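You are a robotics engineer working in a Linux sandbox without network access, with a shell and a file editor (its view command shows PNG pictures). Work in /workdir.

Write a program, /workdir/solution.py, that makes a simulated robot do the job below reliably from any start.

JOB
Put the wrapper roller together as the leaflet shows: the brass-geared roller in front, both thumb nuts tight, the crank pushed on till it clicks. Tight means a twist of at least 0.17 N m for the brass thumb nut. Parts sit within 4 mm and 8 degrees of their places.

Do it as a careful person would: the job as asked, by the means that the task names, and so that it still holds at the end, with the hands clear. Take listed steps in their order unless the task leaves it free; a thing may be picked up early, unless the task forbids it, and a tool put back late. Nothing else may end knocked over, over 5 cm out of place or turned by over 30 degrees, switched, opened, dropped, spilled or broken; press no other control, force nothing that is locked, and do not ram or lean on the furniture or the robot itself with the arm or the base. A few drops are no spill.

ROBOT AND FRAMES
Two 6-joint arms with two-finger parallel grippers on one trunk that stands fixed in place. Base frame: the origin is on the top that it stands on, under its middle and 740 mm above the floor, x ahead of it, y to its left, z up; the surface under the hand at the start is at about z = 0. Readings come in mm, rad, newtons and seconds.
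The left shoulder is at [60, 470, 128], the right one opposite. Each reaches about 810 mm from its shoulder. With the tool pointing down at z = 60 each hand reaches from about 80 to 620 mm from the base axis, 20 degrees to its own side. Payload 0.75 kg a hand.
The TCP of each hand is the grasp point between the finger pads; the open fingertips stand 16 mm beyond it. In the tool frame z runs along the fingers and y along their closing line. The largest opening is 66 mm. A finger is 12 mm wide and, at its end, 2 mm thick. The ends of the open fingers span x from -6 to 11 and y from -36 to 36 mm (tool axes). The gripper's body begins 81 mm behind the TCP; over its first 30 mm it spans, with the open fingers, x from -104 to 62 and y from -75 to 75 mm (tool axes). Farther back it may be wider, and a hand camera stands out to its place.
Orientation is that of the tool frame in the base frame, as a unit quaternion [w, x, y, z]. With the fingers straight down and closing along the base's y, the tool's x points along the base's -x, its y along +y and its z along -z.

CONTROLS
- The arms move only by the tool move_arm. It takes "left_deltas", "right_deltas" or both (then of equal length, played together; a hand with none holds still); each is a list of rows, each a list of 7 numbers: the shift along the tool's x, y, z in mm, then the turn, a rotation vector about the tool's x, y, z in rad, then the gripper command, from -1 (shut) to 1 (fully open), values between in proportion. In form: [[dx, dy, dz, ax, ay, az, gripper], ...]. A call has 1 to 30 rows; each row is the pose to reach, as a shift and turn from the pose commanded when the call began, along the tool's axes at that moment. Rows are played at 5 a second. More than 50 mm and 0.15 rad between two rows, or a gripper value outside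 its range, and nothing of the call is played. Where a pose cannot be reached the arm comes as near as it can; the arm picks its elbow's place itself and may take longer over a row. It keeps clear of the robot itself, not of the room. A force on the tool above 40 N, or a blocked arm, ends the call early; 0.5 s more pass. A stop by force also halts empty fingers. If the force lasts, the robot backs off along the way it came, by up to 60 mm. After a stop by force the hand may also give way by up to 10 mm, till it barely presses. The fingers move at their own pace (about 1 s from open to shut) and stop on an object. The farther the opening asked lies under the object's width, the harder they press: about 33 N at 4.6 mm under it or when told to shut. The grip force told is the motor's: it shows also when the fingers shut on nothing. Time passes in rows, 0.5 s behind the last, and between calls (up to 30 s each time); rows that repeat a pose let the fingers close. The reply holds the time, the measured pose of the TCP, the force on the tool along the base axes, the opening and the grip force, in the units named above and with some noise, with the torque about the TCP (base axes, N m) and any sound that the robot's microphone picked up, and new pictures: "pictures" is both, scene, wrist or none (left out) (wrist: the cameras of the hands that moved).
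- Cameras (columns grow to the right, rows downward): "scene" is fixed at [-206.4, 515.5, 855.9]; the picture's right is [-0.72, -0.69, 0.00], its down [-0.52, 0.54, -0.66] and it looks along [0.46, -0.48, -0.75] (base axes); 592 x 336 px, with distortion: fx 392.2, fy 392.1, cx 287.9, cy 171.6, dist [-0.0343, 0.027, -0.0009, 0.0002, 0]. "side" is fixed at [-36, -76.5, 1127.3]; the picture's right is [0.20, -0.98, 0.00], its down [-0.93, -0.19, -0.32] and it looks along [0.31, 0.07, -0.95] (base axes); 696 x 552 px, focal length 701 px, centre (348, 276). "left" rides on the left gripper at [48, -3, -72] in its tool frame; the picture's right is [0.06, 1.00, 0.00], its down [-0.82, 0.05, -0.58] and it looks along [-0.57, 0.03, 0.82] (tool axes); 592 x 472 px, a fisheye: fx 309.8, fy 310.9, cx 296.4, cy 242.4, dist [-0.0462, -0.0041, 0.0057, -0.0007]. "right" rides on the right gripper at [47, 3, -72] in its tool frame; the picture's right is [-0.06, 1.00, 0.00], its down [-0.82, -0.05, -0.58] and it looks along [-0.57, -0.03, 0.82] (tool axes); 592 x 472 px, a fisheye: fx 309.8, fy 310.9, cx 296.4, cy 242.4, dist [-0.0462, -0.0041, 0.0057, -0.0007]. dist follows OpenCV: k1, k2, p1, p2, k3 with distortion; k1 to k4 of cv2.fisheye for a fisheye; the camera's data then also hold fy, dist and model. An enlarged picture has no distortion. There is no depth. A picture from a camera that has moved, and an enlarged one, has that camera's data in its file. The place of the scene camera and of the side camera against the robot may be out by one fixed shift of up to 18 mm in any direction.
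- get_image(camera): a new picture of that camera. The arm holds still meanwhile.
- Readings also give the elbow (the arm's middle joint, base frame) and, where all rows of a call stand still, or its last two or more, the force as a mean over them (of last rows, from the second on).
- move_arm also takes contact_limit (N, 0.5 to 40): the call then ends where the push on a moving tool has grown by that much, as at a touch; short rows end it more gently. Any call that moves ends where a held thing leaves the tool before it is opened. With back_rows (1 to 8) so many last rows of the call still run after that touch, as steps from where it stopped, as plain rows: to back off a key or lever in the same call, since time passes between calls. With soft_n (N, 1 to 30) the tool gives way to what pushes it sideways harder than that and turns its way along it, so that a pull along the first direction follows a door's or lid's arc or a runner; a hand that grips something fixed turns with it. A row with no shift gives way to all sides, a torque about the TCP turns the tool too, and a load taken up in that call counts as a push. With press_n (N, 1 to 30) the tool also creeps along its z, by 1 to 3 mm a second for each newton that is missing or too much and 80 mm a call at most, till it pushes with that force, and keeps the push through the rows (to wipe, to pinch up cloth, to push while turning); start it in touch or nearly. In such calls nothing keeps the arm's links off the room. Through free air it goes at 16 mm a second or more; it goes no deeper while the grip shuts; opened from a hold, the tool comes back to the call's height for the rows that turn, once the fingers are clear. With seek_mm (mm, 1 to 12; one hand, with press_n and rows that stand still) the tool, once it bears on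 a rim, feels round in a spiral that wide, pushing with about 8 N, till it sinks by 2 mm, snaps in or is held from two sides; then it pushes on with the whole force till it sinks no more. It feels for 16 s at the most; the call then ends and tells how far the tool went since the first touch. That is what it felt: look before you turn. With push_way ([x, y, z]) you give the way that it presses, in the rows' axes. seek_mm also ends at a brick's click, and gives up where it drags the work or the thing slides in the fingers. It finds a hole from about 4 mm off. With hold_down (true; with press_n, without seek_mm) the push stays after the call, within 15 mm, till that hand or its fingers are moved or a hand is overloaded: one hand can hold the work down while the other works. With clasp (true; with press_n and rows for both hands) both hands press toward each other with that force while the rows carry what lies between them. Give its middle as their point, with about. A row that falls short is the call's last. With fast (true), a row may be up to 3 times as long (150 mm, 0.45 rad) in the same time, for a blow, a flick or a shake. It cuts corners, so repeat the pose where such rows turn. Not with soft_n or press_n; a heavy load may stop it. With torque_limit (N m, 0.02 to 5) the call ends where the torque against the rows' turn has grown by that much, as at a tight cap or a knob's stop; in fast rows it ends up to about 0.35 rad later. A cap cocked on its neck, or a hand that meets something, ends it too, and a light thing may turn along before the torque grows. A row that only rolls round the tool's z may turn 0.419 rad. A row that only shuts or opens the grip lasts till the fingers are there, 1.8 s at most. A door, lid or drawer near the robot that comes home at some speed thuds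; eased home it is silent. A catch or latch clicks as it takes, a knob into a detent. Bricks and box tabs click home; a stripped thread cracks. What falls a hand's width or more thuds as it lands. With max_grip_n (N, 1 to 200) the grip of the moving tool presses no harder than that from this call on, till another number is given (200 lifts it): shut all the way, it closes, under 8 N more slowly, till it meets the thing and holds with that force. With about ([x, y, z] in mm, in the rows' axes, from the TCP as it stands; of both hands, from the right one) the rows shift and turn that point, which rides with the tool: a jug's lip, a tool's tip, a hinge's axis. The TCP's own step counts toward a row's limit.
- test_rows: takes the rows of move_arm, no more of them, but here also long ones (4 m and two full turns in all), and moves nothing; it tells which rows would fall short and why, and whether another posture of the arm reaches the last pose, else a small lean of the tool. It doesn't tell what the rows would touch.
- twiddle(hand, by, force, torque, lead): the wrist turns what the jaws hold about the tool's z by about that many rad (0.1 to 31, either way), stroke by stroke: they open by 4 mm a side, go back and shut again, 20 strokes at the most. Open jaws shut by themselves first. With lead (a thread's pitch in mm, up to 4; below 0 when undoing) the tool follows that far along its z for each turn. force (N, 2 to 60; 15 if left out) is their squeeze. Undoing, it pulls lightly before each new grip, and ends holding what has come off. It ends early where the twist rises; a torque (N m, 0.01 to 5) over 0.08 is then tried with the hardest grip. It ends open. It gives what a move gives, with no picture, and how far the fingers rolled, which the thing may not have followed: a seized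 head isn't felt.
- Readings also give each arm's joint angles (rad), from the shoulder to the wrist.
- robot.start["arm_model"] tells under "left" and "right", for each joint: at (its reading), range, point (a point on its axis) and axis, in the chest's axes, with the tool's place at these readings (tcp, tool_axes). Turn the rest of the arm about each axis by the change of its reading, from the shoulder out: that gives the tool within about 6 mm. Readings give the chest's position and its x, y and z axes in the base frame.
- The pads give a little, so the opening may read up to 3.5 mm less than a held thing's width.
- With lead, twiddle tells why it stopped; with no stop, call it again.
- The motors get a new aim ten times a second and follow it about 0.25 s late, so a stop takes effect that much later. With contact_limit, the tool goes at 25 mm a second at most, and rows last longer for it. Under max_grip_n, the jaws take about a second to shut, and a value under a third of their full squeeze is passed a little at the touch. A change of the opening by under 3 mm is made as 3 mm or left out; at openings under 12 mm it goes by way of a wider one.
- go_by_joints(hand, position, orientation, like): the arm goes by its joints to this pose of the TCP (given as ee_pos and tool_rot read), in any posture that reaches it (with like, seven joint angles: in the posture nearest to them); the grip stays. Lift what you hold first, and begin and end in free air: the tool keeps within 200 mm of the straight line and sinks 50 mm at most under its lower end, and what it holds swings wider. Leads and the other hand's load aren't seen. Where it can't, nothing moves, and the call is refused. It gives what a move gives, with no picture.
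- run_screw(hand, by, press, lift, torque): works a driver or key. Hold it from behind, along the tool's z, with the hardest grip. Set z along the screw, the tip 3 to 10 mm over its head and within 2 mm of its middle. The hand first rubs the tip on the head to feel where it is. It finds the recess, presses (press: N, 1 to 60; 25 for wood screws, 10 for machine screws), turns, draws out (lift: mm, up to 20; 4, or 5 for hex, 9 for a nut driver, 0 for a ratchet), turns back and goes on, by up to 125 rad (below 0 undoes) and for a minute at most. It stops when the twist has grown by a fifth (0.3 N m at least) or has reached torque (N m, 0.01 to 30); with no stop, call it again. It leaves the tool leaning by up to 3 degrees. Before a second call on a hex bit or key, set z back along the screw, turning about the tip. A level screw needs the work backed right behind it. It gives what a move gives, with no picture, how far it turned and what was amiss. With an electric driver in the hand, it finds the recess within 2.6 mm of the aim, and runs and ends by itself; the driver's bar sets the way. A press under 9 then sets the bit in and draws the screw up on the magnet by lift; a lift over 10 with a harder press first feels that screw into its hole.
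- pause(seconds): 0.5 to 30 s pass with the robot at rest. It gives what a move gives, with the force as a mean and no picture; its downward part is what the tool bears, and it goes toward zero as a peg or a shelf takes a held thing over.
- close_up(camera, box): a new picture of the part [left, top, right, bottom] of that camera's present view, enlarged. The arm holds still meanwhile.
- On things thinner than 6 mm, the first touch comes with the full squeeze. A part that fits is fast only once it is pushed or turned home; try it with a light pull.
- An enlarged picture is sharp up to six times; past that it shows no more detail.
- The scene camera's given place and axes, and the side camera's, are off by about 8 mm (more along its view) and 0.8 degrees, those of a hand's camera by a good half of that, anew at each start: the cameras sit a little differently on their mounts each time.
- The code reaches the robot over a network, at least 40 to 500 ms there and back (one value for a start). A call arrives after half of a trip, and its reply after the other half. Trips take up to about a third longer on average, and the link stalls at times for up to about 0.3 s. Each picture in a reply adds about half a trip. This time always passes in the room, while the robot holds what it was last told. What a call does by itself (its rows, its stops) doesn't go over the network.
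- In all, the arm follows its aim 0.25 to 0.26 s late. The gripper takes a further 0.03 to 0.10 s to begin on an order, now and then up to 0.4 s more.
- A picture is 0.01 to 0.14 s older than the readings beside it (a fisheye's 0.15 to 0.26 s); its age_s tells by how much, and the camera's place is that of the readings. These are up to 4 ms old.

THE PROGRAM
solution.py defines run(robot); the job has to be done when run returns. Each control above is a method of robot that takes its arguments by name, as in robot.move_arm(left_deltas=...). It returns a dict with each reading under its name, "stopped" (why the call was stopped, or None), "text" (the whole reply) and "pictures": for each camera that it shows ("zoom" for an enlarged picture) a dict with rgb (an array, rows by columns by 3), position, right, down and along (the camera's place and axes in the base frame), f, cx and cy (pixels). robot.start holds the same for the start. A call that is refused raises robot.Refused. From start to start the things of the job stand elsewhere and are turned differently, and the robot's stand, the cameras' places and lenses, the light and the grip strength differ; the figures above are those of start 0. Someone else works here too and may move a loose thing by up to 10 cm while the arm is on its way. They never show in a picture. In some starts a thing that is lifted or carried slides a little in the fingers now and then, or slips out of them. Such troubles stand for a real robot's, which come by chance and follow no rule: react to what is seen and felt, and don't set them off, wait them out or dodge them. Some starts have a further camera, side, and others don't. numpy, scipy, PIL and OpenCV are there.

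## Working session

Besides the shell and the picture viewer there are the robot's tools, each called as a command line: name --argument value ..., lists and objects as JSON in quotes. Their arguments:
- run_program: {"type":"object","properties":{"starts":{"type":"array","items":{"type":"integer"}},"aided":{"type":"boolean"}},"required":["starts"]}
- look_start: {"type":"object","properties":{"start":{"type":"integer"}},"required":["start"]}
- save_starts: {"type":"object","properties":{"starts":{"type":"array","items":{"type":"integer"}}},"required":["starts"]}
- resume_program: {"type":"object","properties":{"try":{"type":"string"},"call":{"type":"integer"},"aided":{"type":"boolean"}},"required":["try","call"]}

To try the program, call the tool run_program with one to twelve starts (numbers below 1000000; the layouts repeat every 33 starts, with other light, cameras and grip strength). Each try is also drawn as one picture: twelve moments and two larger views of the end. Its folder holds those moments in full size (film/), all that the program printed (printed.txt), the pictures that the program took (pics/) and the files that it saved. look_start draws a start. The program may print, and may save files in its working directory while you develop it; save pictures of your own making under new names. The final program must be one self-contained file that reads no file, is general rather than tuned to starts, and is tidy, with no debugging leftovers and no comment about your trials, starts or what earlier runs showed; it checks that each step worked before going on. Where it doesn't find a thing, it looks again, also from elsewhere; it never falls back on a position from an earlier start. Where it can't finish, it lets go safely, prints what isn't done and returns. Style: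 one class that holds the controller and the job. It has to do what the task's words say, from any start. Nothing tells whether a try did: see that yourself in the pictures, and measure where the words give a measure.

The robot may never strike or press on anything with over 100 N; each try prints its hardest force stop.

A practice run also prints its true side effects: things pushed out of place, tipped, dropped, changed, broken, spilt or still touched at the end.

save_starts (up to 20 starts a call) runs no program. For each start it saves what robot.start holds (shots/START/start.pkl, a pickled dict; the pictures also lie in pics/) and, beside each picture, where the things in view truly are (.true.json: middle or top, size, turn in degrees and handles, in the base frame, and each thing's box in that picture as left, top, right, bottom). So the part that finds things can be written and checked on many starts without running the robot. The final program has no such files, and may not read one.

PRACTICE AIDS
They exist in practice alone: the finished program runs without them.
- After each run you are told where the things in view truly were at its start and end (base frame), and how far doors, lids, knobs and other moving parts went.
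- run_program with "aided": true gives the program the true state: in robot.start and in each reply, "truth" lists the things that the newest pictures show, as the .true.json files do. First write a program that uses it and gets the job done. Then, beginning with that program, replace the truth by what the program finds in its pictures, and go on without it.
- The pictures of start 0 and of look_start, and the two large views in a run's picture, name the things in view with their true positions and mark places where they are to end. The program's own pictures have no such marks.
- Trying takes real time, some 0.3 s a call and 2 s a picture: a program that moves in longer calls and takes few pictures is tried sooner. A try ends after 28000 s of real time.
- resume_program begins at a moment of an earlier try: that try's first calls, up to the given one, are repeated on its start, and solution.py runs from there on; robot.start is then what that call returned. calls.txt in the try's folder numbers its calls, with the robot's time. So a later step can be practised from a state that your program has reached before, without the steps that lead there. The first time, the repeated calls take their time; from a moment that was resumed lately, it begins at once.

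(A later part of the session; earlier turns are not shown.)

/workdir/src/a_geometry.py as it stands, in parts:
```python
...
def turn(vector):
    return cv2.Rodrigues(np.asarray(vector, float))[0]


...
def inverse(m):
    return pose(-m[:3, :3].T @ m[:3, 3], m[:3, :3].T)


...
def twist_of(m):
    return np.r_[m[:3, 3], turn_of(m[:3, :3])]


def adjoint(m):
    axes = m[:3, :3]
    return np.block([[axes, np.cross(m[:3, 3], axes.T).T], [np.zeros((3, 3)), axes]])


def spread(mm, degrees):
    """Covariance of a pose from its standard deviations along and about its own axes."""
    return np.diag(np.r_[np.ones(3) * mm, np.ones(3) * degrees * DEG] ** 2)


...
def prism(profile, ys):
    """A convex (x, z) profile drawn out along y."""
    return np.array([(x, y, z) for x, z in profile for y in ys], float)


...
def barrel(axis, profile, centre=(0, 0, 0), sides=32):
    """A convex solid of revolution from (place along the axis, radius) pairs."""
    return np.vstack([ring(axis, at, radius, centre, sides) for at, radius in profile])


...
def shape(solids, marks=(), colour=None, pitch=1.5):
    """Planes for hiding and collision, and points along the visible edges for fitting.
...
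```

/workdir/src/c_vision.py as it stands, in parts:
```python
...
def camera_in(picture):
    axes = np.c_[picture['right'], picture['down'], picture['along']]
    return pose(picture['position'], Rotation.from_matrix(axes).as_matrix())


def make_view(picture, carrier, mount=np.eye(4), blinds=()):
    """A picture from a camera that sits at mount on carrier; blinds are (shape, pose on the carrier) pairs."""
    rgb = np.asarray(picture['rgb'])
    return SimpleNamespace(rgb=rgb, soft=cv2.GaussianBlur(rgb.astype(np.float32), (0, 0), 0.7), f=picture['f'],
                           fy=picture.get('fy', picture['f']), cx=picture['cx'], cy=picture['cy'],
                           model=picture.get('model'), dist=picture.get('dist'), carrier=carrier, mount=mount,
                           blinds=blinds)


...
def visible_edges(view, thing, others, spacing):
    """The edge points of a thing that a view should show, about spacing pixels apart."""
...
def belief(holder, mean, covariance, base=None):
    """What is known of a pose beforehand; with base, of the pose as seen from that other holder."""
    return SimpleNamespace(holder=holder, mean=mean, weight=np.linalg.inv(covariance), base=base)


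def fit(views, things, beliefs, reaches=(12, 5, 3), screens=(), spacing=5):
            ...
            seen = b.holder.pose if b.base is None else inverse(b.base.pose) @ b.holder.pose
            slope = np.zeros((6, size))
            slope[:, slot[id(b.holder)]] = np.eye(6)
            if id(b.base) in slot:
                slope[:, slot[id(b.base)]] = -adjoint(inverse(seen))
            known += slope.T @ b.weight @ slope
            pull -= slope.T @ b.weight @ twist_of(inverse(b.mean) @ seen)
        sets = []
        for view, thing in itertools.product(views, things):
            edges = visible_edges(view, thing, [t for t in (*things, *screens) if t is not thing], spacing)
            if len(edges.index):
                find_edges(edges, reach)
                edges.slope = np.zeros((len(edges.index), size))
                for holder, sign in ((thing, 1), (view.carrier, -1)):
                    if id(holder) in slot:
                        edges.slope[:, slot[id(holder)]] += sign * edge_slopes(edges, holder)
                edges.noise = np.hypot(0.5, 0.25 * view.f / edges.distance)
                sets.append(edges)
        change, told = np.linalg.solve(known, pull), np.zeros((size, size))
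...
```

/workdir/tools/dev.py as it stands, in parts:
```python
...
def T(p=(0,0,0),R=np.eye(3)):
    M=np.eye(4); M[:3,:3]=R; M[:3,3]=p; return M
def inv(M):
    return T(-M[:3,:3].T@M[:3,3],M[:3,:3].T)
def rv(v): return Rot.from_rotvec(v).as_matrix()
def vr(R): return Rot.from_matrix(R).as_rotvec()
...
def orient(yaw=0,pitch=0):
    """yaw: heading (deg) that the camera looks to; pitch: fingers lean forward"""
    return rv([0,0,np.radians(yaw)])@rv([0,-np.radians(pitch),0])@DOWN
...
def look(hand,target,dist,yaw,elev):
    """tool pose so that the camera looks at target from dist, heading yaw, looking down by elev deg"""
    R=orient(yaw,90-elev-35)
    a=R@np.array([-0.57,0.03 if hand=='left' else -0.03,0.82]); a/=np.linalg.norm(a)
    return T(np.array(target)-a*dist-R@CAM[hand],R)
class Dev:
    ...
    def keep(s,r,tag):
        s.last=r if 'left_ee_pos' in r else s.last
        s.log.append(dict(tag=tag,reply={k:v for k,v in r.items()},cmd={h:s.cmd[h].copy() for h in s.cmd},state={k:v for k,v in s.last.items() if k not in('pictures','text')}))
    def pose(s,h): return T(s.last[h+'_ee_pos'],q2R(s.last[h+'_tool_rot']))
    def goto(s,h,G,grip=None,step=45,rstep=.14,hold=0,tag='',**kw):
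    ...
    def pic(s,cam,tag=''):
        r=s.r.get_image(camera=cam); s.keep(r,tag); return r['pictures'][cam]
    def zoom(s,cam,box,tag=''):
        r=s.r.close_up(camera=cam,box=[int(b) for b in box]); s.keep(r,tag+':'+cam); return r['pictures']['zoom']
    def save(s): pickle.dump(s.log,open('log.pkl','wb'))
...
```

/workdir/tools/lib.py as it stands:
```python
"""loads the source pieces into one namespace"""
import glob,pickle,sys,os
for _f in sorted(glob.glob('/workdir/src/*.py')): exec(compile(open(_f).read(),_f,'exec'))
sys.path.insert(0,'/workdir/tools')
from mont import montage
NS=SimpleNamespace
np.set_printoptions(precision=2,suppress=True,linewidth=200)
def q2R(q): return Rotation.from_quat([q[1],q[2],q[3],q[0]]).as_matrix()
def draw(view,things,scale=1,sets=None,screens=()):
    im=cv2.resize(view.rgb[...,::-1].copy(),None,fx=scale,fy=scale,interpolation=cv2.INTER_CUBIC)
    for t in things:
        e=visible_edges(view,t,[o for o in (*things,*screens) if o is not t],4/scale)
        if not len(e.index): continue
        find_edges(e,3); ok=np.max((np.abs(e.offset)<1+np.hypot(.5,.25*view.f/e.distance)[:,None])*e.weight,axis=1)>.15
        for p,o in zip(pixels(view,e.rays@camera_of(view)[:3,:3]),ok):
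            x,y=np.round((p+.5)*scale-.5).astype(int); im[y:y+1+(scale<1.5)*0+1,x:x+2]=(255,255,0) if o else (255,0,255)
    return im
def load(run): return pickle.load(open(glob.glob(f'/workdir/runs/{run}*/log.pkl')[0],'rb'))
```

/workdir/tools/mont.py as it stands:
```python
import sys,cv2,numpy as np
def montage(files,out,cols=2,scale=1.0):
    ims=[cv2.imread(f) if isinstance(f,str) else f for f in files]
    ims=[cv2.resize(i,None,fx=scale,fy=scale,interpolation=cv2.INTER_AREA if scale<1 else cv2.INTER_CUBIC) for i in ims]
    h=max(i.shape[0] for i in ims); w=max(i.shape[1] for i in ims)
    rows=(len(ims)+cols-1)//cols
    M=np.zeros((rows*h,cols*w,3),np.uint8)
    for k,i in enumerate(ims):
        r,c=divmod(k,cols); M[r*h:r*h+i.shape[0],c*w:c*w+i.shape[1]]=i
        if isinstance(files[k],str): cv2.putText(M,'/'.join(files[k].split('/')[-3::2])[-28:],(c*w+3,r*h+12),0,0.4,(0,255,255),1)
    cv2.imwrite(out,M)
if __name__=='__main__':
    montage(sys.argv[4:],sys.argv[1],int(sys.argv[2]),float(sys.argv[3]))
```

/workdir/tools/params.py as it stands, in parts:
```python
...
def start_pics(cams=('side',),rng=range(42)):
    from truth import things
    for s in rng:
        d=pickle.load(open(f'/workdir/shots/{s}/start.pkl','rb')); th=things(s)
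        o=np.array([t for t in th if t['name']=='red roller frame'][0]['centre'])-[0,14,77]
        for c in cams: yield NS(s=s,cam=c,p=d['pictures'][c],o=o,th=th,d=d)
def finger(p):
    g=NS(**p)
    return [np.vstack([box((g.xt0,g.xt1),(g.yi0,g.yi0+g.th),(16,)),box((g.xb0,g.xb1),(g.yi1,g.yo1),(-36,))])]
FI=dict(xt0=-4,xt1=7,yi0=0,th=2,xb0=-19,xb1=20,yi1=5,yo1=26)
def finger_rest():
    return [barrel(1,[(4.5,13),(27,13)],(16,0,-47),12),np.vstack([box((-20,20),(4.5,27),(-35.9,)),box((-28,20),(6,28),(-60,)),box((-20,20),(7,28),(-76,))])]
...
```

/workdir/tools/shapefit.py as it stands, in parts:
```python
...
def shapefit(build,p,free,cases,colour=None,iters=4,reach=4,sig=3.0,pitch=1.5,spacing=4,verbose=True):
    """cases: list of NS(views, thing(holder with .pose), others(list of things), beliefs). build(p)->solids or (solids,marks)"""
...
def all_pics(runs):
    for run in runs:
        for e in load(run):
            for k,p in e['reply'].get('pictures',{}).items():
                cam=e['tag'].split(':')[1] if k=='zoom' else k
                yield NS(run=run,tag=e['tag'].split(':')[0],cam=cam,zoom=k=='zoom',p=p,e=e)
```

View /workdir/v/a.png

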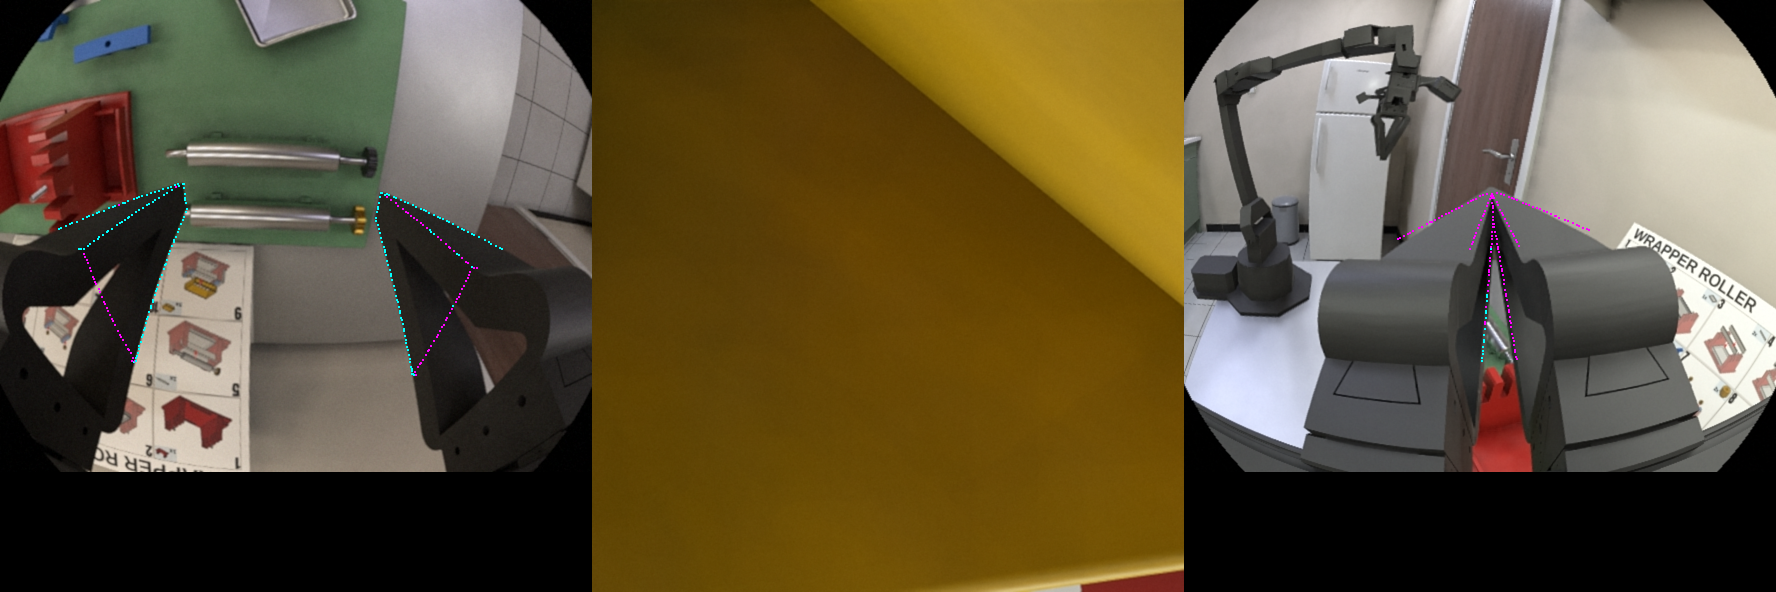

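```bash
cd /workdir; cat > src/d_arm.py <<'E'
# ---------------------------------------------------------------- the arms

HANDS = ('left', 'right')
SIGN = {'left': -1, 'right': 1}
SHOULDER = {'left': np.array([60, 470, 128.0]), 'right': np.array([60, -470, 128.0])}
UPPER_ARM, CRANK_ANGLE, FOREARM, WRIST = 305.9, 0.196, 300.0, 199.7
JOINT_LOW = np.array([-2.8, -1.7, 0.45, -2.5, 0.3, -2.95])
JOINT_HIGH = np.array([2.8, 1.15, 3.0, 2.5, 2.1, 2.95])


def forward(hand, q):
    """The tool's pose at these joint angles, and a point on each joint's axis and its direction."""
    s = SIGN[hand]
    swing = turn(Z * s * q[0])
    fore = swing @ turn(Y * (q[1] + q[2]))
    rolled = fore @ turn(Z * s * q[3])
    axes = rolled @ turn(Y * q[4]) @ turn(Z * s * q[5])
    elbow = SHOULDER[hand] + swing @ turn(Y * (q[1] + CRANK_ANGLE)) @ Z * UPPER_ARM
    wrist = elbow + fore[:, 2] * FOREARM
    points = np.array([SHOULDER[hand], SHOULDER[hand], elbow, wrist, wrist, wrist])
    lines = np.array([s * Z, swing[:, 1], swing[:, 1], s * fore[:, 2], rolled[:, 1], s * axes[:, 2]])
    return pose(wrist + axes[:, 2] * WRIST, axes), points, lines


def joints_for(hand, tool):
    """Joint angles for a tool pose, elbow up and wrist unflipped; None unless they are well inside their limits."""
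    s = SIGN[hand]
    x, y, z = tool[:3, 3] - tool[:3, 2] * WRIST - SHOULDER[hand]
    cosine = (x * x + y * y + z * z - UPPER_ARM ** 2 - FOREARM ** 2) / (2 * UPPER_ARM * FOREARM)
    if abs(cosine) >= 1:
        return None
    heading, bend = np.arctan2(y, x), np.arccos(cosine)
    lean = np.arctan2(np.hypot(x, y), z) - np.arctan2(FOREARM * np.sin(bend), UPPER_ARM + FOREARM * cosine)
    rest = (turn(Z * heading) @ turn(Y * (lean + bend))).T @ tool[:3, :3]
    q = np.array([s * heading, lean - CRANK_ANGLE, bend + CRANK_ANGLE, s * np.arctan2(rest[1, 2], rest[0, 2]),
                  np.arccos(np.clip(rest[2, 2], -1, 1)), s * np.arctan2(rest[2, 1], -rest[2, 0])])
    return q if np.all((q > JOINT_LOW) & (q < JOINT_HIGH)) else None


def jacobian(hand, q):
    """Twist of the tool, in its own axes, for a turn of each joint."""
    tool, points, lines = forward(hand, q)
    return np.c_[np.cross(lines, tool[:3, 3] - points) @ tool[:3, :3], lines @ tool[:3, :3]].T


def pointing(heading, lean=0.0, roll=0.0):
    """Tool axes: fingers down, leaning by lean towards heading, the camera behind them unless rolled (degrees)."""
    return turn(Z * heading * DEG) @ turn(Y * (180 - lean) * DEG) @ turn(Z * roll * DEG)


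E
python3 - <<'E'
s=open('/workdir/src/c_vision.py').read()
s=s.replace("""        for view, thing in itertools.product(views, things):
            edges = visible_edges(view, thing, [t for t in (*things, *screens) if t is not thing], spacing)
""","""        for view, thing in ((view, thing) for view in views for thing in view.shows or things):
            others = [other for other in (*(view.shows or things), *screens) if other is not thing]
            edges = visible_edges(view, thing, others, spacing)
""").replace("                           blinds=blinds)","                           blinds=blinds, shows=None)")
open('/workdir/src/c_vision.py','w').write(s)
E
cat >> tools/dev.py <<'E'
def qof(r,h): q=np.array(r[h+'_joint angles']); return q[[0,1,3,4,5,6]]
def jgoto(s,h,G,grip=None,hold=2,tag='',**kw):
    import lib
    if grip is not None: s.grip[h]=grip
    q1=lib.joints_for(h,G); assert q1 is not None,'unreachable'
    q0=lib.joints_for(h,s.cmd[h]); q0=qof(s.last,h) if q0 is None else q0
    n=1
    while True:
        P=[s.cmd[h]]+[lib.forward(h,q0+(q1-q0)*k/n)[0] for k in range(1,n+1)]
        if all(np.linalg.norm(a[:3,3]-b[:3,3])<45 and np.linalg.norm(vr(a[:3,:3].T@b[:3,:3]))<.14 for a,b in zip(P,P[1:])): break
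        n+=1
    P=P[1:]+[G]*hold
    for i in range(0,len(P),30):
        rows=[]
        for p in P[i:i+30]:
            d=inv(s.cmd[h])@p; rows.append([*map(float,d[:3,3]),*map(float,vr(d[:3,:3])),float(s.grip[h])])
        r=s.r.move_arm(**{h+'_deltas':rows},pictures='none',**kw); s.cmd[h]=P[i:i+30][-1]; s.keep(r,tag)
        if r['stopped']:
            print('STOP',r['stopped']); s.cmd[h]=s.pose(h); break
    return r
Dev.jgoto=jgoto
E
cat > solution.py <<'E'
import sys; sys.path.insert(0,'/workdir/tools')
from dev import *
import lib
def run(robot):
    d=Dev(robot); rng=np.random.default_rng(1)
    o=np.array([t for t in robot.start['truth'] if t['name']=='red roller frame'][0]['centre'])-[0,14,77]
    try:
        for h,s in (('left',1),('right',-1)):
            d.jgoto(h,T((330,s*400,280),orient(0)))
        for h,s in (('left',1),('right',-1)):
            for g in (1,.33,-.33,-1):
                d.jgoto(h,T((260,s*300,200),orient(-s*50,-10)),grip=g,hold=6); d.pic(h,'fing'); d.zoom(h,[150,110,442,402],'fing')
            d.grip[h]=1; n=0
            while n<22:
                yaw=rng.uniform(-10,130)*-s; G=look(h,o+[0,0,60]+rng.normal(0,25,3),rng.uniform(230,400),yaw,rng.uniform(30,85))
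                G=G@T(R=rv([0,0,rng.normal(0,.3)]))
                q=lib.joints_for(h,G)
                if q is None or G[2,3]<190 or G[0,3]>470 or G[0,3]<150 or (G@[-100,0,-120,1])[0]>540 or abs(q[3])>1.2: continue
                r=d.jgoto(h,G,tag='move'); d.pic(h,'cal'); n+=1
                e=inv(G)@d.pose(h)
                if n<6: print(h,(qof(r,h)-q).round(3),e[:3,3].round(1),np.abs(lib.forward(h,qof(r,h))[0]-d.pose(h))[:3,3].round(1))
            d.jgoto(h,T((330,s*400,280),orient(0)))
    finally: d.save()
E
```

```text
(no output)
```

run_program --starts '[2,4,10]' --aided true

```text
start 2: the program ran to its end; ended at 154 s after 116 calls; force stops 0; side effects: none; picture: runs/009_start2/film.png
truly, at the start (base frame, mm): steel flour pan middle [293.0, 260.0, 18.0], turned -166.0 degrees; white wiper bar middle [515.0, -290.0, 23.0], turned -90.0 degrees; drive roller middle [490.0, 281.0, 25.0], turned 0.0 degrees; blue bearing block middle [202.0, 8.0, 15.0], turned 73.0 degrees; white wiper bar middle [470.0, -290.0, 23.0], turned -90.0 degrees; idler roller middle [420.0, 292.0, 25.0], turned 0.0 degrees; blue bearing block middle [224.0, 87.0, 19.0], turned -127.0 degrees; yellow hopper middle [208.0, -327.0, 26.0], turned 89.0 degrees; grey gear guard middle [375.0, -195.0, 58.0], turned -90.0 degrees; brass thumb nut middle [295.0, -109.0, 17.0], turned -118.0 degrees; brass thumb nut middle [275.0, -155.0, 17.0], turned -90.0 degrees; crank middle [400.0, -317.0, 19.0], turned 0.0 degrees; delivery label middle [295.0, -650.0, 75.0], turned -90.0 degrees; red roller frame middle [415.0, 14.0, 77.0], turned -90.0 degrees; label feeder middle [321.0, -650.0, 38.0], turned -90.0 degrees; green drying board middle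 [385.0, 0.0, 11.0], turned -90.0 degrees
truly, at the end (base frame, mm): steel flour pan middle [293.0, 260.0, 18.0], turned -166.0 degrees; white wiper bar middle [515.0, -290.0, 23.0], turned -90.0 degrees; drive roller middle [490.0, 281.0, 25.0], turned 0.0 degrees; blue bearing block middle [202.0, 8.0, 15.0], turned 73.0 degrees; white wiper bar middle [470.0, -290.0, 23.0], turned -90.0 degrees; idler roller middle [420.0, 292.0, 25.0], turned 0.0 degrees; blue bearing block middle [224.0, 87.0, 19.0], turned -127.0 degrees; yellow hopper middle [208.0, -327.0, 26.0], turned 89.0 degrees; grey gear guard middle [375.0, -195.0, 58.0], turned -90.0 degrees; brass thumb nut middle [295.0, -109.0, 17.0], turned -118.0 degrees; brass thumb nut middle [275.0, -155.0, 17.0], turned -90.0 degrees; crank middle [400.0, -317.0, 19.0], turned 0.0 degrees; delivery label middle [295.0, -650.0, 75.0], turned -90.0 degrees; label feeder middle [321.0, -650.0, 38.0], turned -90.0 degrees; prawn dumpling pack middle [125.0, -665.0, 20.0], turned -87.0 degrees
left [-0.01 -0.    0.01 -0.    0.   -0.01] [1.5 3.5 1.6] [0.4 0.  0. ]
left [-0.    0.   -0.01 -0.    0.01 -0.01] [-0.6  1.7 -0.3] [0.2 0.  0.2]
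left [-0.    0.01 -0.   -0.    0.   -0.  ] [-0.1  0.1  3.1] [0.1 0.1 0.1]
left [-0.   -0.    0.    0.01  0.    0.01] [-0.1 -1.3  0.1] [0.2 0.4 0. ]
left [-0.01  0.01 -0.    0.    0.   -0.01] [0.8 3.  4.5] [0.6 0.2 0.2]
right [-0.    0.    0.02 -0.02 -0.01 -0.01] [-1.3 -3.   5.3] [0.5 0.1 0.2]
right [ 0.    0.02 -0.02 -0.02  0.01  0.01] [ 1.3 -2.7  4.9] [0.5 0.2 0. ]
right [-0.    0.01  0.01 -0.01  0.   -0.01] [ 0.4 -3.7  6. ] [0.3 0.  0.1]
right [ 0.01  0.01  0.02 -0.01 -0.   -0.  ] [3.6 0.2 7. ] [0.2 0.1 0.2]
right [ 0.01  0.02 -0.01 -0.02  0.01  0.01] [-2.3 -0.3  4.3] [0.2 0.5 0.1]

start 4: the program ran to its end; ended at 143 s after 116 calls; force stops 0; side effects: none; picture: runs/009_start4/film.png
truly, at the start (base frame, mm): steel flour pan middle [262.0, 386.0, 18.0], turned 109.0 degrees; white wiper bar middle [515.0, -290.0, 23.0], turned -90.0 degrees; drive roller middle [490.0, 281.0, 25.0], turned 0.0 degrees; blue bearing block middle [132.0, 184.0, 15.0], turned 50.0 degrees; white wiper bar middle [470.0, -290.0, 23.0], turned -90.0 degrees; idler roller middle [420.0, 292.0, 25.0], turned 0.0 degrees; blue bearing block middle [238.0, 39.0, 23.0], turned 166.0 degrees; yellow hopper middle [243.0, -422.0, 26.0], turned 97.0 degrees; grey gear guard middle [375.0, -195.0, 58.0], turned -90.0 degrees; brass thumb nut middle [275.0, -129.0, 17.0], turned -13.0 degrees; brass thumb nut middle [269.0, -204.0, 17.0], turned 75.0 degrees; crank middle [400.0, -317.0, 19.0], turned 0.0 degrees; delivery label middle [295.0, -650.0, 75.0], turned -90.0 degrees; label feeder middle [321.0, -650.0, 38.0], turned -90.0 degrees; red roller frame middle [415.0, 14.0, 77.0], turned -90.0 degrees; prawn dumpling pack middle [125.0, -665.0, 20.0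], turned -87.0 degrees
truly, at the end (base frame, mm): steel flour pan middle [262.0, 386.0, 18.0], turned 109.0 degrees; white wiper bar middle [515.0, -290.0, 23.0], turned -90.0 degrees; drive roller middle [490.0, 281.0, 25.0], turned 0.0 degrees; blue bearing block middle [132.0, 184.0, 15.0], turned 50.0 degrees; white wiper bar middle [470.0, -290.0, 23.0], turned -90.0 degrees; idler roller middle [420.0, 292.0, 25.0], turned 0.0 degrees; blue bearing block middle [238.0, 39.0, 23.0], turned 166.0 degrees; yellow hopper middle [243.0, -422.0, 26.0], turned 97.0 degrees; grey gear guard middle [375.0, -195.0, 58.0], turned -90.0 degrees; brass thumb nut middle [275.0, -129.0, 17.0], turned -13.0 degrees; brass thumb nut middle [269.0, -204.0, 17.0], turned 75.0 degrees; crank middle [400.0, -317.0, 19.0], turned 0.0 degrees; delivery label middle [295.0, -650.0, 75.0], turned -90.0 degrees; label feeder middle [321.0, -650.0, 38.0], turned -90.0 degrees; prawn dumpling pack middle [125.0, -665.0, 20.0], turned -87.0 degrees
left [-0.   -0.01  0.02 -0.01 -0.   -0.  ] [3.8 2.  2.7] [0.3 0.1 0. ]
left [ 0.    0.    0.01 -0.   -0.   -0.01] [0.1 0.2 1.8] [0.2 0.  0.1]
left [ 0.01  0.01  0.01 -0.01  0.    0.01] [ 2.  -0.4  5.4] [0.1 0.  0.4]
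left [-0.    0.01 -0.   -0.   -0.    0.01] [0.9 1.2 2.1] [0.4 0.  0.2]
left [-0.    0.03 -0.03 -0.    0.02 -0.01] [-2.8  1.9  4.2] [0.1 0.2 0.6]
right [ 0.    0.01 -0.   -0.01  0.01 -0.01] [-0.1 -0.7  4.1] [0.4 0.2 0.4]
right [-0.    0.02 -0.01 -0.01  0.01  0.  ] [ 1.9 -3.1  6.3] [0.3 0.3 0.1]
right [-0.    0.01  0.01 -0.01  0.   -0.01] [ 1.7 -2.7  6.4] [0.2 0.1 0.1]
right [ 0.    0.01  0.01 -0.01  0.   -0.  ] [3.8 0.8 8.4] [0.5 0.  0.3]
right [ 0.01  0.02 -0.01 -0.01  0.    0.01] [-1.6  2.2  7.4] [0.1 0.  0.6]

start 10: the program ran to its end; ended at 165 s after 116 calls; force stops 0; side effects: none; picture: runs/009_start10/film.png
truly, at the start (base frame, mm): steel flour pan middle [285.0, 293.0, 18.0], turned 12.0 degrees; white wiper bar middle [515.0, -340.0, 23.0], turned -90.0 degrees; drive roller middle [490.0, 231.0, 25.0], turned 0.0 degrees; blue bearing block middle [286.0, 137.0, 23.0], turned 173.0 degrees; white wiper bar middle [470.0, -340.0, 23.0], turned -90.0 degrees; idler roller middle [420.0, 242.0, 25.0], turned 0.0 degrees; blue bearing block middle [167.0, -129.0, 15.0], turned -89.0 degrees; yellow hopper middle [248.0, -367.0, 26.0], turned -81.0 degrees; grey gear guard middle [375.0, -245.0, 58.0], turned -90.0 degrees; brass thumb nut middle [291.0, -143.0, 17.0], turned -49.0 degrees; brass thumb nut middle [296.0, -226.0, 17.0], turned -23.0 degrees; crank middle [400.0, -367.0, 19.0], turned 0.0 degrees; red roller frame middle [415.0, -36.0, 77.0], turned -90.0 degrees; green drying board middle [385.0, -50.0, 11.0], turned -90.0 degrees; wrapper roller leaflet middle [637.0, -50.0, 133.0], turned -90.0 degrees
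truly, at the end (base frame, mm): steel flour pan middle [285.0, 293.0, 18.0], turned 12.0 degrees; white wiper bar middle [515.0, -340.0, 23.0], turned -90.0 degrees; drive roller middle [490.0, 231.0, 25.0], turned 0.0 degrees; blue bearing block middle [286.0, 137.0, 23.0], turned 173.0 degrees; white wiper bar middle [470.0, -340.0, 23.0], turned -90.0 degrees; idler roller middle [420.0, 242.0, 25.0], turned 0.0 degrees; blue bearing block middle [167.0, -129.0, 15.0], turned -89.0 degrees; yellow hopper middle [248.0, -367.0, 26.0], turned -81.0 degrees; grey gear guard middle [375.0, -245.0, 58.0], turned -90.0 degrees; brass thumb nut middle [291.0, -143.0, 17.0], turned -49.0 degrees; brass thumb nut middle [296.0, -226.0, 17.0], turned -23.0 degrees; crank middle [400.0, -367.0, 19.0], turned 0.0 degrees; delivery label middle [295.0, -700.0, 75.0], turned -90.0 degrees; label feeder middle [321.0, -700.0, 38.0], turned -90.0 degrees; red roller frame middle [415.0, -36.0, 77.0], turned -90.0 degrees; green drying board middle [385.0, -50.0, 11.0], turned -90.0 degrees
left [-0.   -0.    0.   -0.    0.01 -0.01] [ 1.8  1.2 -0.7] [0.1 0.2 0.1]
left [ 0.    0.01 -0.   -0.    0.   -0.01] [ 0.2 -0.4  5.8] [0.3 0.3 0.6]
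left [-0.    0.01 -0.02  0.    0.01  0.01] [ 1.1  0.2 -0.6] [0.3 0.2 0.4]
left [ 0.    0.02 -0.01  0.    0.01 -0.01] [0.4 0.2 5.8] [0.6 0.1 0.2]
left [ 0.   -0.    0.    0.   -0.   -0.01] [ 0.6 -2.   0.7] [0.2 0.2 0.5]
right [ 0.   -0.02  0.03 -0.   -0.01 -0.  ] [ 5.8 -1.9  1.3] [0.3 0.1 0.4]
right [ 0.01 -0.01  0.01 -0.   -0.   -0.01] [ 3.6 -0.8  0.3] [0.1 0.4 0.3]
right [ 0.   -0.01  0.01  0.   -0.    0.  ] [0.2 2.9 0.2] [0.3 0.1 0.5]
right [-0.    0.01 -0.   -0.    0.   -0.01] [-1.8 -0.1  1. ] [0.4 0.1 0.3]
right [-0.    0.    0.    0.01 -0.   -0.01] [-1.3  0.2  0.9] [0.1 0.3 0.3]
```

```bash
cd /workdir
cat > /tmp/t.py <<'E'
import sys; sys.path.insert(0,'/workdir/tools')
from params import *
rest=shape(finger_rest()); rest.rank[:]=1e6
FLIP=np.diag([1.,-1,1,1])
FI.update(xt0=-2,xt1=9,yi0=-1,th=2,xb0=-18,xb1=20,yi1=4,yo1=24)
form=shape(finger(FI),colour='dark',pitch=.7)
def pair(f,g): return [NS(form=f,pose=pose((0,g,0))),NS(form=f,pose=pose((0,-g,0))@FLIP)]
data=[]
for run in ('009_start2','009_start4','009_start10','008'):
  for h in ('left','right'):
    data.append([(q.p,q.e['state'],h) for q in all_pics([run]) if q.cam==h and q.tag=='fing'])
print([st[h+'_finger_gap'] for p,st,h in data[0]])
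for q in start_pics(('left','right')): data.append([(q.p,q.d,q.cam)])
C=[]
for L in data:
    if not L: continue
    c=None; views=[]; th=[]
    for p,st,cam in L:
        M=inverse(pose(st[cam+'_ee_pos'],q2R(st[cam+'_tool_rot'])))@camera_in(p); g=st[cam+'_finger_gap']/2
        if c is None: c=NS(pose=M.copy()); M0=M
        v=make_view(p,c); t=pair(form,g); v.shows=t+pair(rest,g); th+=t; views.append(v)
    bl=[belief(c,M0,np.diag(np.r_[2.3,2.3,5,[.4*DEG]*3]**2))]
    fit(views[:1],th,bl,reaches=(30,12,5,3)); fit(views,th,bl,reaches=(12,5,3))
    C.append(NS(views=views,thing=th,others=[],beliefs=bl,M0=M0,c=c))
p=dict(FI)
for r in (8,5,3):
    p=shapefit(finger,p,['xt0','xt1','yi0','th','xb0','xb1','yi1','yo1'],C,'dark',iters=3,reach=r,pitch=.7)
D=np.array([twist_of(inverse(c.M0)@c.c.pose) for c in C]); D[:,3:]/=DEG
print(D.mean(0),D.std(0)); print(D[:7]); print(np.sqrt(np.diag(C[0].c.covariance)))
pickle.dump([c.c.pose for c in C[:6]],open('/tmp/mounts.pkl','wb'))
montage([draw(v,v.shows[:2],screens=v.shows[2:]) for v in C[0].views[1::2]],'/workdir/v/a.png',4,.7)
E
python3 /tmp/t.py
```

```text
[66.0, 66.0, 44.0, 44.0, 21.9, 21.9, 0.0, 0.0]
support 0.94 xt0=-1.26(0.29) xt1=9.08(0.28) yi0=-0.71(0.01) th=0.05(0.08) xb0=-19.64(0.28) xb1=18.65(0.28) yi1=4.28(0.02) yo1=24.68(0.08)
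support 0.93 xt0=-1.33(0.29) xt1=8.87(0.29) yi0=-0.62(0.02) th=0.46(0.08) xb0=-19.34(0.28) xb1=18.74(0.28) yi1=4.22(0.02) yo1=24.38(0.08)
support 0.94 xt0=-1.33(0.29) xt1=8.71(0.29) yi0=-0.59(0.02) th=1.01(0.08) xb0=-19.11(0.28) xb1=18.85(0.28) yi1=4.13(0.02) yo1=23.99(0.08)
[ 0.17 -0.2   1.49  0.03  0.01  0.07] [2.29 2.56 5.95 0.21 0.18 0.23]
[[  2.31  -0.23  -2.05   0.44   0.1   -0.18]
 [  0.8   -3.76  -5.02   0.03   0.52   0.17]
 [ -1.49   1.25   9.15   0.28  -0.15  -0.05]
 [  1.24  -1.1   -0.73   0.3    0.23  -0.02]
 [  1.69   1.82   9.92   0.38  -0.16  -0.15]
 [ -0.47   1.58   1.73   0.14   0.12   0.02]
 [ -3.61  -1.08 -10.9   -0.02  -0.33  -0.12]]
[0.12 0.14 0.11 0.   0.   0.  ]
```

View /workdir/v/a.png

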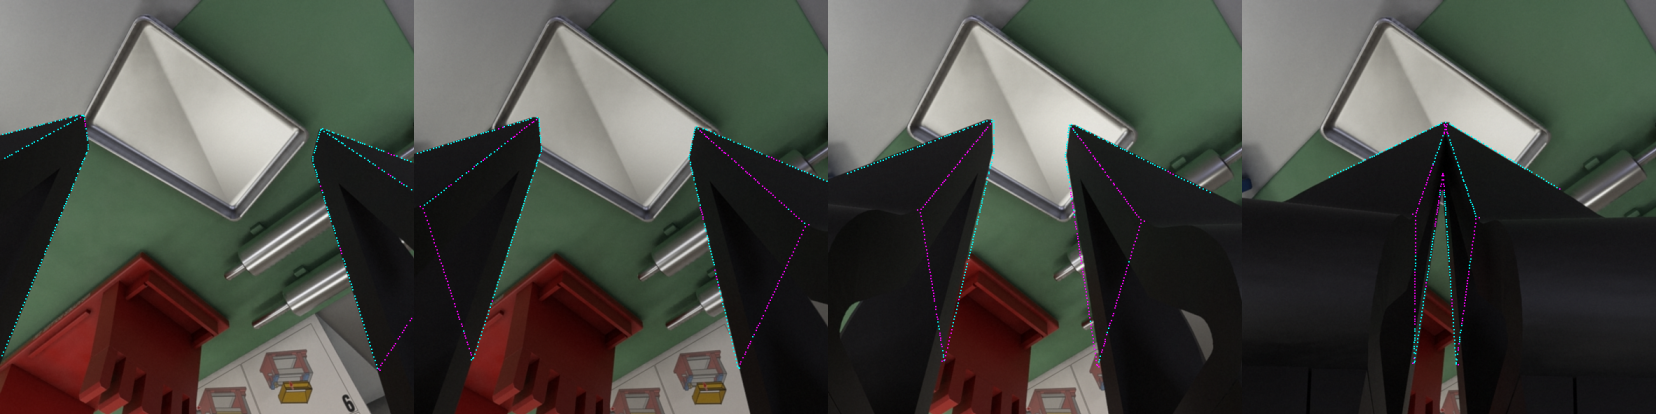

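```bash
cd /workdir; cat > src/b_parts.py <<'E'
# ---------------------------------------------------------------- the hand and the parts (mm)

BOARD_TOP, FRAME_FLOOR, CHEEK_TOP, STUD_TOP = 8.0, 18.0, 121.0, 146.0
STUD_Y, ROLLER_X, BAR_X = 90.0, 15.6, 38.0
MIRROR_X, MIRROR_Y = np.array([-1, 1, 1]), np.array([1, -1, 1])


def frame_solids():
    solids = [box((-65, 65), (-110, 138), (BOARD_TOP, FRAME_FLOOR)), box((-49, 49), (129, 134.3), (FRAME_FLOOR, 33.7))]
    for s in (1, -1):
        ys = (s * 78.1, s * 102.1)
        solids.append(prism([(-60, FRAME_FLOOR), (60, FRAME_FLOOR), (52.1, 88), (-52.1, 88)], ys))
        for a, b in ((-52.1, -42.7), (-33.5, -21.1), (-10.2, 10.2), (21.1, 33.5), (42.7, 52.1)):
            solids.append(prism([(a, 88), (b, 88), (b, CHEEK_TOP - 3.3), (b - 1.8, CHEEK_TOP), (a + 1.8, CHEEK_TOP),
                                 (a, CHEEK_TOP - 3.3)], ys))
        solids += [box((t * 10.2, t * 21.1), ys, (88, 91)) for t in (1, -1)]
        solids.append(box((s * 52, s * 56.5), (-50, 50), (FRAME_FLOOR, 22.5)))
        solids.append(box((s * 43.2, s * 47.8), (102.1, 130), (FRAME_FLOOR, 30.3)))
    return solids


def finger_shapes(side):
    """The tapering end of a finger, and the rest of it."""
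    end = np.vstack([box((-1.3, 8.7), (-0.6, 0.6), (16,)), box((-19.1, 18.85), (4.15, 24), (-36,))])
    rest = [barrel(1, [(4.5, 13), (27, 13)], (16, 0, -47), 12),
            np.vstack([box((-19.1, 18.85), (4.15, 24), (-36,)), box((-28, 20), (6, 28), (-60,)),
                       box((-20, 20), (7, 28), (-76,))])]
    return shape([end * (1, side, 1)], colour='dark', pitch=0.7), shape([s * (1, side, 1) for s in rest], pitch=50)


FINGERS = {side: finger_shapes(side) for side in (1, -1)}
FRAME = shape(frame_solids(), colour='red')
BOARD = shape([box((-185, 125), (-420, 420), (0, BOARD_TOP))], colour='green', pitch=3)


def finger_blinds(gap):
    return [(form, pose((0, side * (gap / 2 - 0.5), 0))) for side in FINGERS for form in FINGERS[side]]


E
cat > /tmp/t.py <<'E'
import sys; sys.path.insert(0,'/workdir/tools')
from params import *
mounts=pickle.load(open('/tmp/mounts.pkl','rb')); k=0; out={}
for run in ('009_start2','009_start4','009_start10'):
  o=(415,-50 if run.endswith('10') else 0,0)
  for h in ('left','right'):
    M=mounts[k]; k+=1; L=[]
    for q in all_pics([run]):
        if q.cam!=h or q.tag!='cal': continue
        st=q.e['state']; T0=pose(st[h+'_ee_pos'],q2R(st[h+'_tool_rot'])); c=NS(pose=T0.copy())
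        v=make_view(q.p,c,M,finger_blinds(66)); F=NS(form=FRAME,pose=pose(o)); B=NS(form=BOARD,pose=pose(o))
        fit([v],[F,B],[belief(c,T0,spread(10,4))],reaches=(45,25,12,5,3),spacing=3)
        e=twist_of(inverse(T0)@c.pose); qq=np.array(st[h+'_joint angles'])[[0,1,3,4,5,6]]
        dq=np.linalg.solve(jacobian(h,qq),e)
        L.append(NS(q=qq,T0=T0,T=c.pose,cov=c.covariance,e=e,sup=F.support,cmd=q.e['cmd'][h],f=st[h+'_ft_force']))
        if run.endswith('2') and len(L)<11: print(h[0],'%.2f'%F.support,qq,'| e',e[:3].round(1),(e[3:]/DEG).round(1),'| dq',(dq/DEG).round(1),'sd',np.sqrt(np.diag(c.covariance))[:3].round(1))
    out[run,h]=L
pickle.dump(out,open('/tmp/cal.pkl','wb'))
E
python3 /tmp/t.py
```

```text
l 0.80 [ 0.95  0.17  1.34 -0.02  1.52  0.17] | e [ 1.4 -5.  -4.4] [ 0.3 -2.  -4.1] | dq [ 0.7 -1.6  1.6 -0.1 -2.   4.9] sd [0.2 0.2 0.2]
l 0.96 [0.95 0.47 0.93 0.04 1.83 0.57] | e [ 3.6 -4.9 -4.1] [ 1.2 -1.7 -4.2] | dq [ 0.7 -1.8  1.9  0.1 -2.3  4.9] sd [0.2 0.2 0.2]
l 0.83 [ 1.34  0.04  1.56 -0.23  1.37  0.72] | e [ 2.1 -7.  -4.2] [ 1.4 -1.6 -4.5] | dq [ 1.1 -1.   0.8 -0.2 -1.7  5.6] sd [0.5 0.4 0.4]
l 0.94 [ 0.52  0.47  0.81  0.24  1.8  -0.9 ] | e [ 0.3 -0.4 -4.1] [-1.  -1.2 -4.3] | dq [-0.3 -1.5  1.8  0.3 -1.7  4.1] sd [0.3 0.2 0.3]
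l 0.92 [ 0.9   0.1   1.57  0.1   1.13 -0.33] | e [-1.3 -4.  -4.9] [-0.5 -2.  -4.2] | dq [ 0.5 -1.7  1.7  0.1 -2.1  4.6] sd [0.2 0.2 0.1]
l 0.97 [ 0.83  0.11  1.35  0.03  1.54 -0.13] | e [ 1.1 -4.  -5.3] [-0.2 -2.  -4.1] | dq [ 0.5 -1.8  1.5 -0.  -1.7  4.7] sd [0.3 0.2 0.2]
l 0.94 [ 0.5   0.19  1.38  0.29  1.45 -0.71] | e [ 0.9 -1.6 -5.2] [-1.1 -1.3 -4.1] | dq [-0.1 -1.7  1.5  0.1 -1.5  4.1] sd [0.2 0.2 0.2]
l 0.77 [1.09 0.46 0.69 0.05 2.07 0.67] | e [ 3.4 -5.  -3. ] [ 1.1 -1.6 -4.3] | dq [ 0.8 -1.6  2.  -0.  -2.3  5. ] sd [0.3 0.3 0.2]
l 0.96 [ 0.94  0.54  0.63 -0.02  2.08 -0.06] | e [ 1.  -4.4 -4. ] [ 0.  -2.  -4.2] | dq [ 0.5 -2.3  3.   0.3 -2.7  4.8] sd [0.2 0.2 0.2]
l 0.93 [ 0.64 -0.06  1.73  0.21  1.28 -0.8 ] | e [-0.3 -2.8 -5.1] [-1.3 -1.3 -4.2] | dq [ 0.3 -1.8  1.3 -0.1 -1.4  4.6] sd [0.3 0.2 0.2]
r 0.62 [1.07 0.53 0.7  0.01 2.   0.42] | e [ 0.2 11.6  0.2] [ 0.3 -2.5 -0.4] | dq [ 1.8 -1.2  2.  -1.2 -3.   0.9] sd [0.3 0.3 0.2]
r 0.92 [ 0.57  0.19  1.45  0.25  1.38 -0.83] | e [-1.8  2.  -2.9] [ 2.2 -1.2 -0.8] | dq [ 0.6 -1.8  1.9 -0.7 -2.6 -0.1] sd [0.2 0.2 0.2]
r 0.69 [ 1.16  0.26  1.36 -0.2   1.4   0.75] | e [ 1.8 10.7 -1.2] [-0.9 -2.3 -0.7] | dq [ 1.6 -0.4  0.9 -1.1 -2.4  1.2] sd [0.3 0.2 0.2]
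r 0.87 [ 1.48  0.48  0.99 -0.45  1.67  1.08] | e [ 2.  11.7 -5.4] [-1.6 -1.  -0.6] | dq [ 1.1  0.9 -1.7 -0.2 -0.6 -0. ] sd [0.4 0.3 0.3]
r 0.92 [ 0.67 -0.04  1.65  0.12  1.36  0.19] | e [ 2.8  5.5 -2.9] [ 0.3 -2.8 -0.9] | dq [ 1.4 -2.2  2.1 -1.1 -2.8  0.7] sd [0.4 0.2 0.2]
r 0.60 [ 1.24  0.53  0.72 -0.16  1.85  1.4 ] | e [ 9.6  7.6 -0.8] [-1.9 -1.5 -0.6] | dq [ 1.7 -0.5  1.2 -1.3 -2.5  0.8] sd [0.3 0.3 0.2]
r 0.82 [ 1.03  0.24  1.01 -0.02  1.89 -0.01] | e [-2.  10.  -0.9] [ 1.  -2.5 -0.5] | dq [ 1.9 -1.6  2.1 -1.1 -3.   1. ] sd [0.3 0.4 0.3]
r 0.63 [ 1.08  0.14  1.35 -0.05  1.6   0.28] | e [-1.5 11.2 -0.6] [ 0.6 -2.5 -0.6] | dq [ 2.1 -0.6  0.9 -1.4 -2.4  1.5] sd [0.3 0.3 0.2]
r 0.67 [ 1.01  0.14  1.34 -0.02  1.66  0.74] | e [ 3.8 11.  -0.4] [-0.4 -2.5 -0.6] | dq [ 2.2 -0.5  0.7 -1.4 -2.2  1.5] sd [0.3 0.2 0.2]
r 0.94 [ 0.78  0.61  0.77  0.06  1.69 -1.03] | e [-5.   0.5 -1.1] [ 2.1 -0.8 -0.7] | dq [ 0.6 -1.9  3.1 -0.4 -3.5 -0.1] sd [0.1 0.1 0.1]
```

```bash
cd /workdir; cat > /tmp/t.py <<'E'
import sys; sys.path.insert(0,'/workdir/tools')
from params import *
out=pickle.load(open('/tmp/cal.pkl','rb'))
def feats(h,s,prev,which):
    J=jacobian(h,s.q); T,pts,ln=forward(h,s.q); cols=[]; sd=[]
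    def add(c,x):
        c=np.atleast_2d(c.T).T
        for k in range(c.shape[1]): cols.append(c[:,k]); sd.append(x)
    if 'j' in which: add(J,3*DEG)
    if 't' in which: add(np.eye(6)[:,:3],4); add(np.eye(6)[:,3:],2*DEG)
    if 'b' in which: A=adjoint(inverse(T)@pose(SHOULDER[h])); add(A[:,:3],4); add(A[:,3:],1*DEG)
    if 'g' in which:
        for k in (1,2,4):
            c=(T[:3,3]+2*pts[3])/3 if k<4 else T[:3,3]
            add(J[:,k]*(np.cross(c-pts[k],-Z)@ln[k])/300,2*DEG)
    if 'h' in which:
        qc=joints_for(h,s.cmd); add(J*np.sign(s.q-prev),.3*DEG)
    if 'c' in which:
        qc=joints_for(h,s.cmd); add(J*(qc-s.q),.5)
    if 's' in which: add(J*(s.q-np.array([.8,.2,1.3,0,1.5,0])),.02)
    if 'w' in which: R=T[:3,:3].T; add(np.vstack([np.zeros((3,3)),R]),2*DEG)
    if 'p' in which:
        R=T[:3,:3].T@turn(Z*SIGN[h]*s.q[0]); add(np.vstack([np.zeros((3,3)),R]),2*DEG); add(np.vstack([R,np.zeros((3,3))]),4)
    return np.array(cols).T,np.array(sd)
for which in ('j','jg','jt','jtg','jtb','jtbg','jtbgh','jtbgc','jtbgs','jtbgp','jtbgw','jtbgsph'):
    res=[]
    for (run,h),L in out.items():
        A=[];b=[];W=[]
        for i,s in enumerate(L):
            if i==0 or s.sup<.55: continue
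            F,sd=feats(h,s,L[i-1].q,which); A.append(F); b.append(s.e); W.append(np.linalg.inv(s.cov+spread(.3,.1)))
        H=np.diag(1/sd**2)+sum(a.T@w@a for a,w in zip(A,W)); g=sum(a.T@w@e for a,w,e in zip(A,W,b)); x=np.linalg.solve(H,g)
        for a,w,e in zip(A,W,b):
            xl=np.linalg.solve(H-a.T@w@a,g-a.T@w@e); res.append(e-a@xl)
        if which in('jtg',): print(run[-3:],h[0],(x[:6]/DEG).round(1),x[6:9].round(1),(x[9:]/DEG).round(1))
    res=np.array(res); res[:,3:]/=DEG; print(which,np.sqrt((res**2).mean(0)))
E
python3 /tmp/t.py
```

```text
j [2.4  2.19 1.72 0.34 0.32 0.09]
jg [2.3  2.27 1.54 0.35 0.3  0.1 ]
jt [1.13 1.38 1.45 0.25 0.25 0.08]
rt2 l [ 0.3 -1.2  1.9  0.  -1.8  3.1] [ 3.6 -2.1 -2.8] [ 0.  -0.2 -1.4  0.3 -1.1 -0.5]
rt2 r [ 0.8 -0.6  1.9 -0.4 -2.2  0.1] [ 4.2  3.5 -1.7] [ 0.5 -0.4  0.   0.3 -1.5  0.8]
rt4 l [ 0.3  1.5 -2.9 -1.7  2.   2.3] [ 0.7  0.6 -3.9] [-0.2 -0.2 -1.  -0.3  1.8 -0.3]
rt4 r [ 0.8  0.7 -0.8 -2.4  0.2 -1.2] [ 1.7  1.4 -2.7] [ 0.4 -0.3 -0.5 -0.1  0.6  0.3]
t10 l [-1.  -0.7  0.4  2.7  0.4 -3.4] [ 3.  -0.1 -2.7] [ 0.1 -0.2  1.5  0.3 -0.4 -0. ]
t10 r [-0.1 -1.1  1.1  1.  -1.3  1.8] [ 3.3  1.3 -2.1] [-0.1 -0.4  0.8  0.3 -0.4 -0.6]
jtg [1.13 1.39 1.4  0.25 0.25 0.09]
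jtb [0.85 0.93 0.85 0.23 0.24 0.09]
jtbg [0.86 0.93 0.86 0.24 0.24 0.09]
jtbgh [0.86 0.94 0.88 0.25 0.24 0.09]
jtbgc [0.86 0.97 0.88 0.24 0.23 0.09]
jtbgs [0.83 0.9  0.88 0.24 0.22 0.1 ]
jtbgp [0.79 0.91 0.85 0.24 0.23 0.09]
jtbgw [0.79 0.97 0.86 0.23 0.22 0.09]
jtbgsph [0.83 0.93 0.9  0.24 0.22 0.1 ]
```

```bash
cd /workdir
cat > solution.py <<'E'
import sys; sys.path.insert(0,'/workdir/tools')
from dev import *
import lib
def run(robot):
    d=Dev(robot); h='right'; f=open('out.txt','w')
    def P(*a): print(*a,file=f)
    np.set_printoptions(precision=1,suppress=True,linewidth=200)
    try:
        G=T((400,-130,200),lib.pointing(45,10,0)); d.jgoto(h,G,grip=-1,hold=4)
        p0=d.pose(h)[:3,3]; P('lag',p0-G[:3,3])
        for ax in range(3):
            for k in (1,2,3,4,6,8,6,4,3,2,1,0,-2,0):
                C=G.copy(); C[ax,3]+=k; r=d.goto(h,C,hold=0); P(ax,k,d.pose(h)[:3,3]-p0,r[h+'_ft_force'],r['time_s'])
        r=robot.pause(seconds=3); d.keep(r,''); P('pause',d.pose(h)[:3,3]-p0,r[h+'_ft_force'])
        G=T((300,-280,60),lib.pointing(40,0,0)); d.jgoto(h,T((300,-280,200),G[:3,:3])); d.jgoto(h,G)
        for z in (40,36,33,30,28,26,24,22,20,18,15,12,8,15,22,30,40):
            C=G.copy(); C[2,3]=z; r=d.goto(h,C,hold=2); P('z',z,d.pose(h)[:3,3],r[h+'_ft_force'],r['stopped'])
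        C[2,3]=10; r=d.goto(h,C,step=2,contact_limit=4); P(r['text'])
        C=d.cmd[h].copy(); r=d.goto(h,C,hold=10,press_n=10); P(r['text'])
        C=d.pose(h); C[2,3]+=30; d.cmd[h]=d.pose(h); r=d.goto(h,C,hold=2); P(d.pose(h)[:3,3]-C[:3,3])
    finally: d.save()
E
```

```text
(no output)
```

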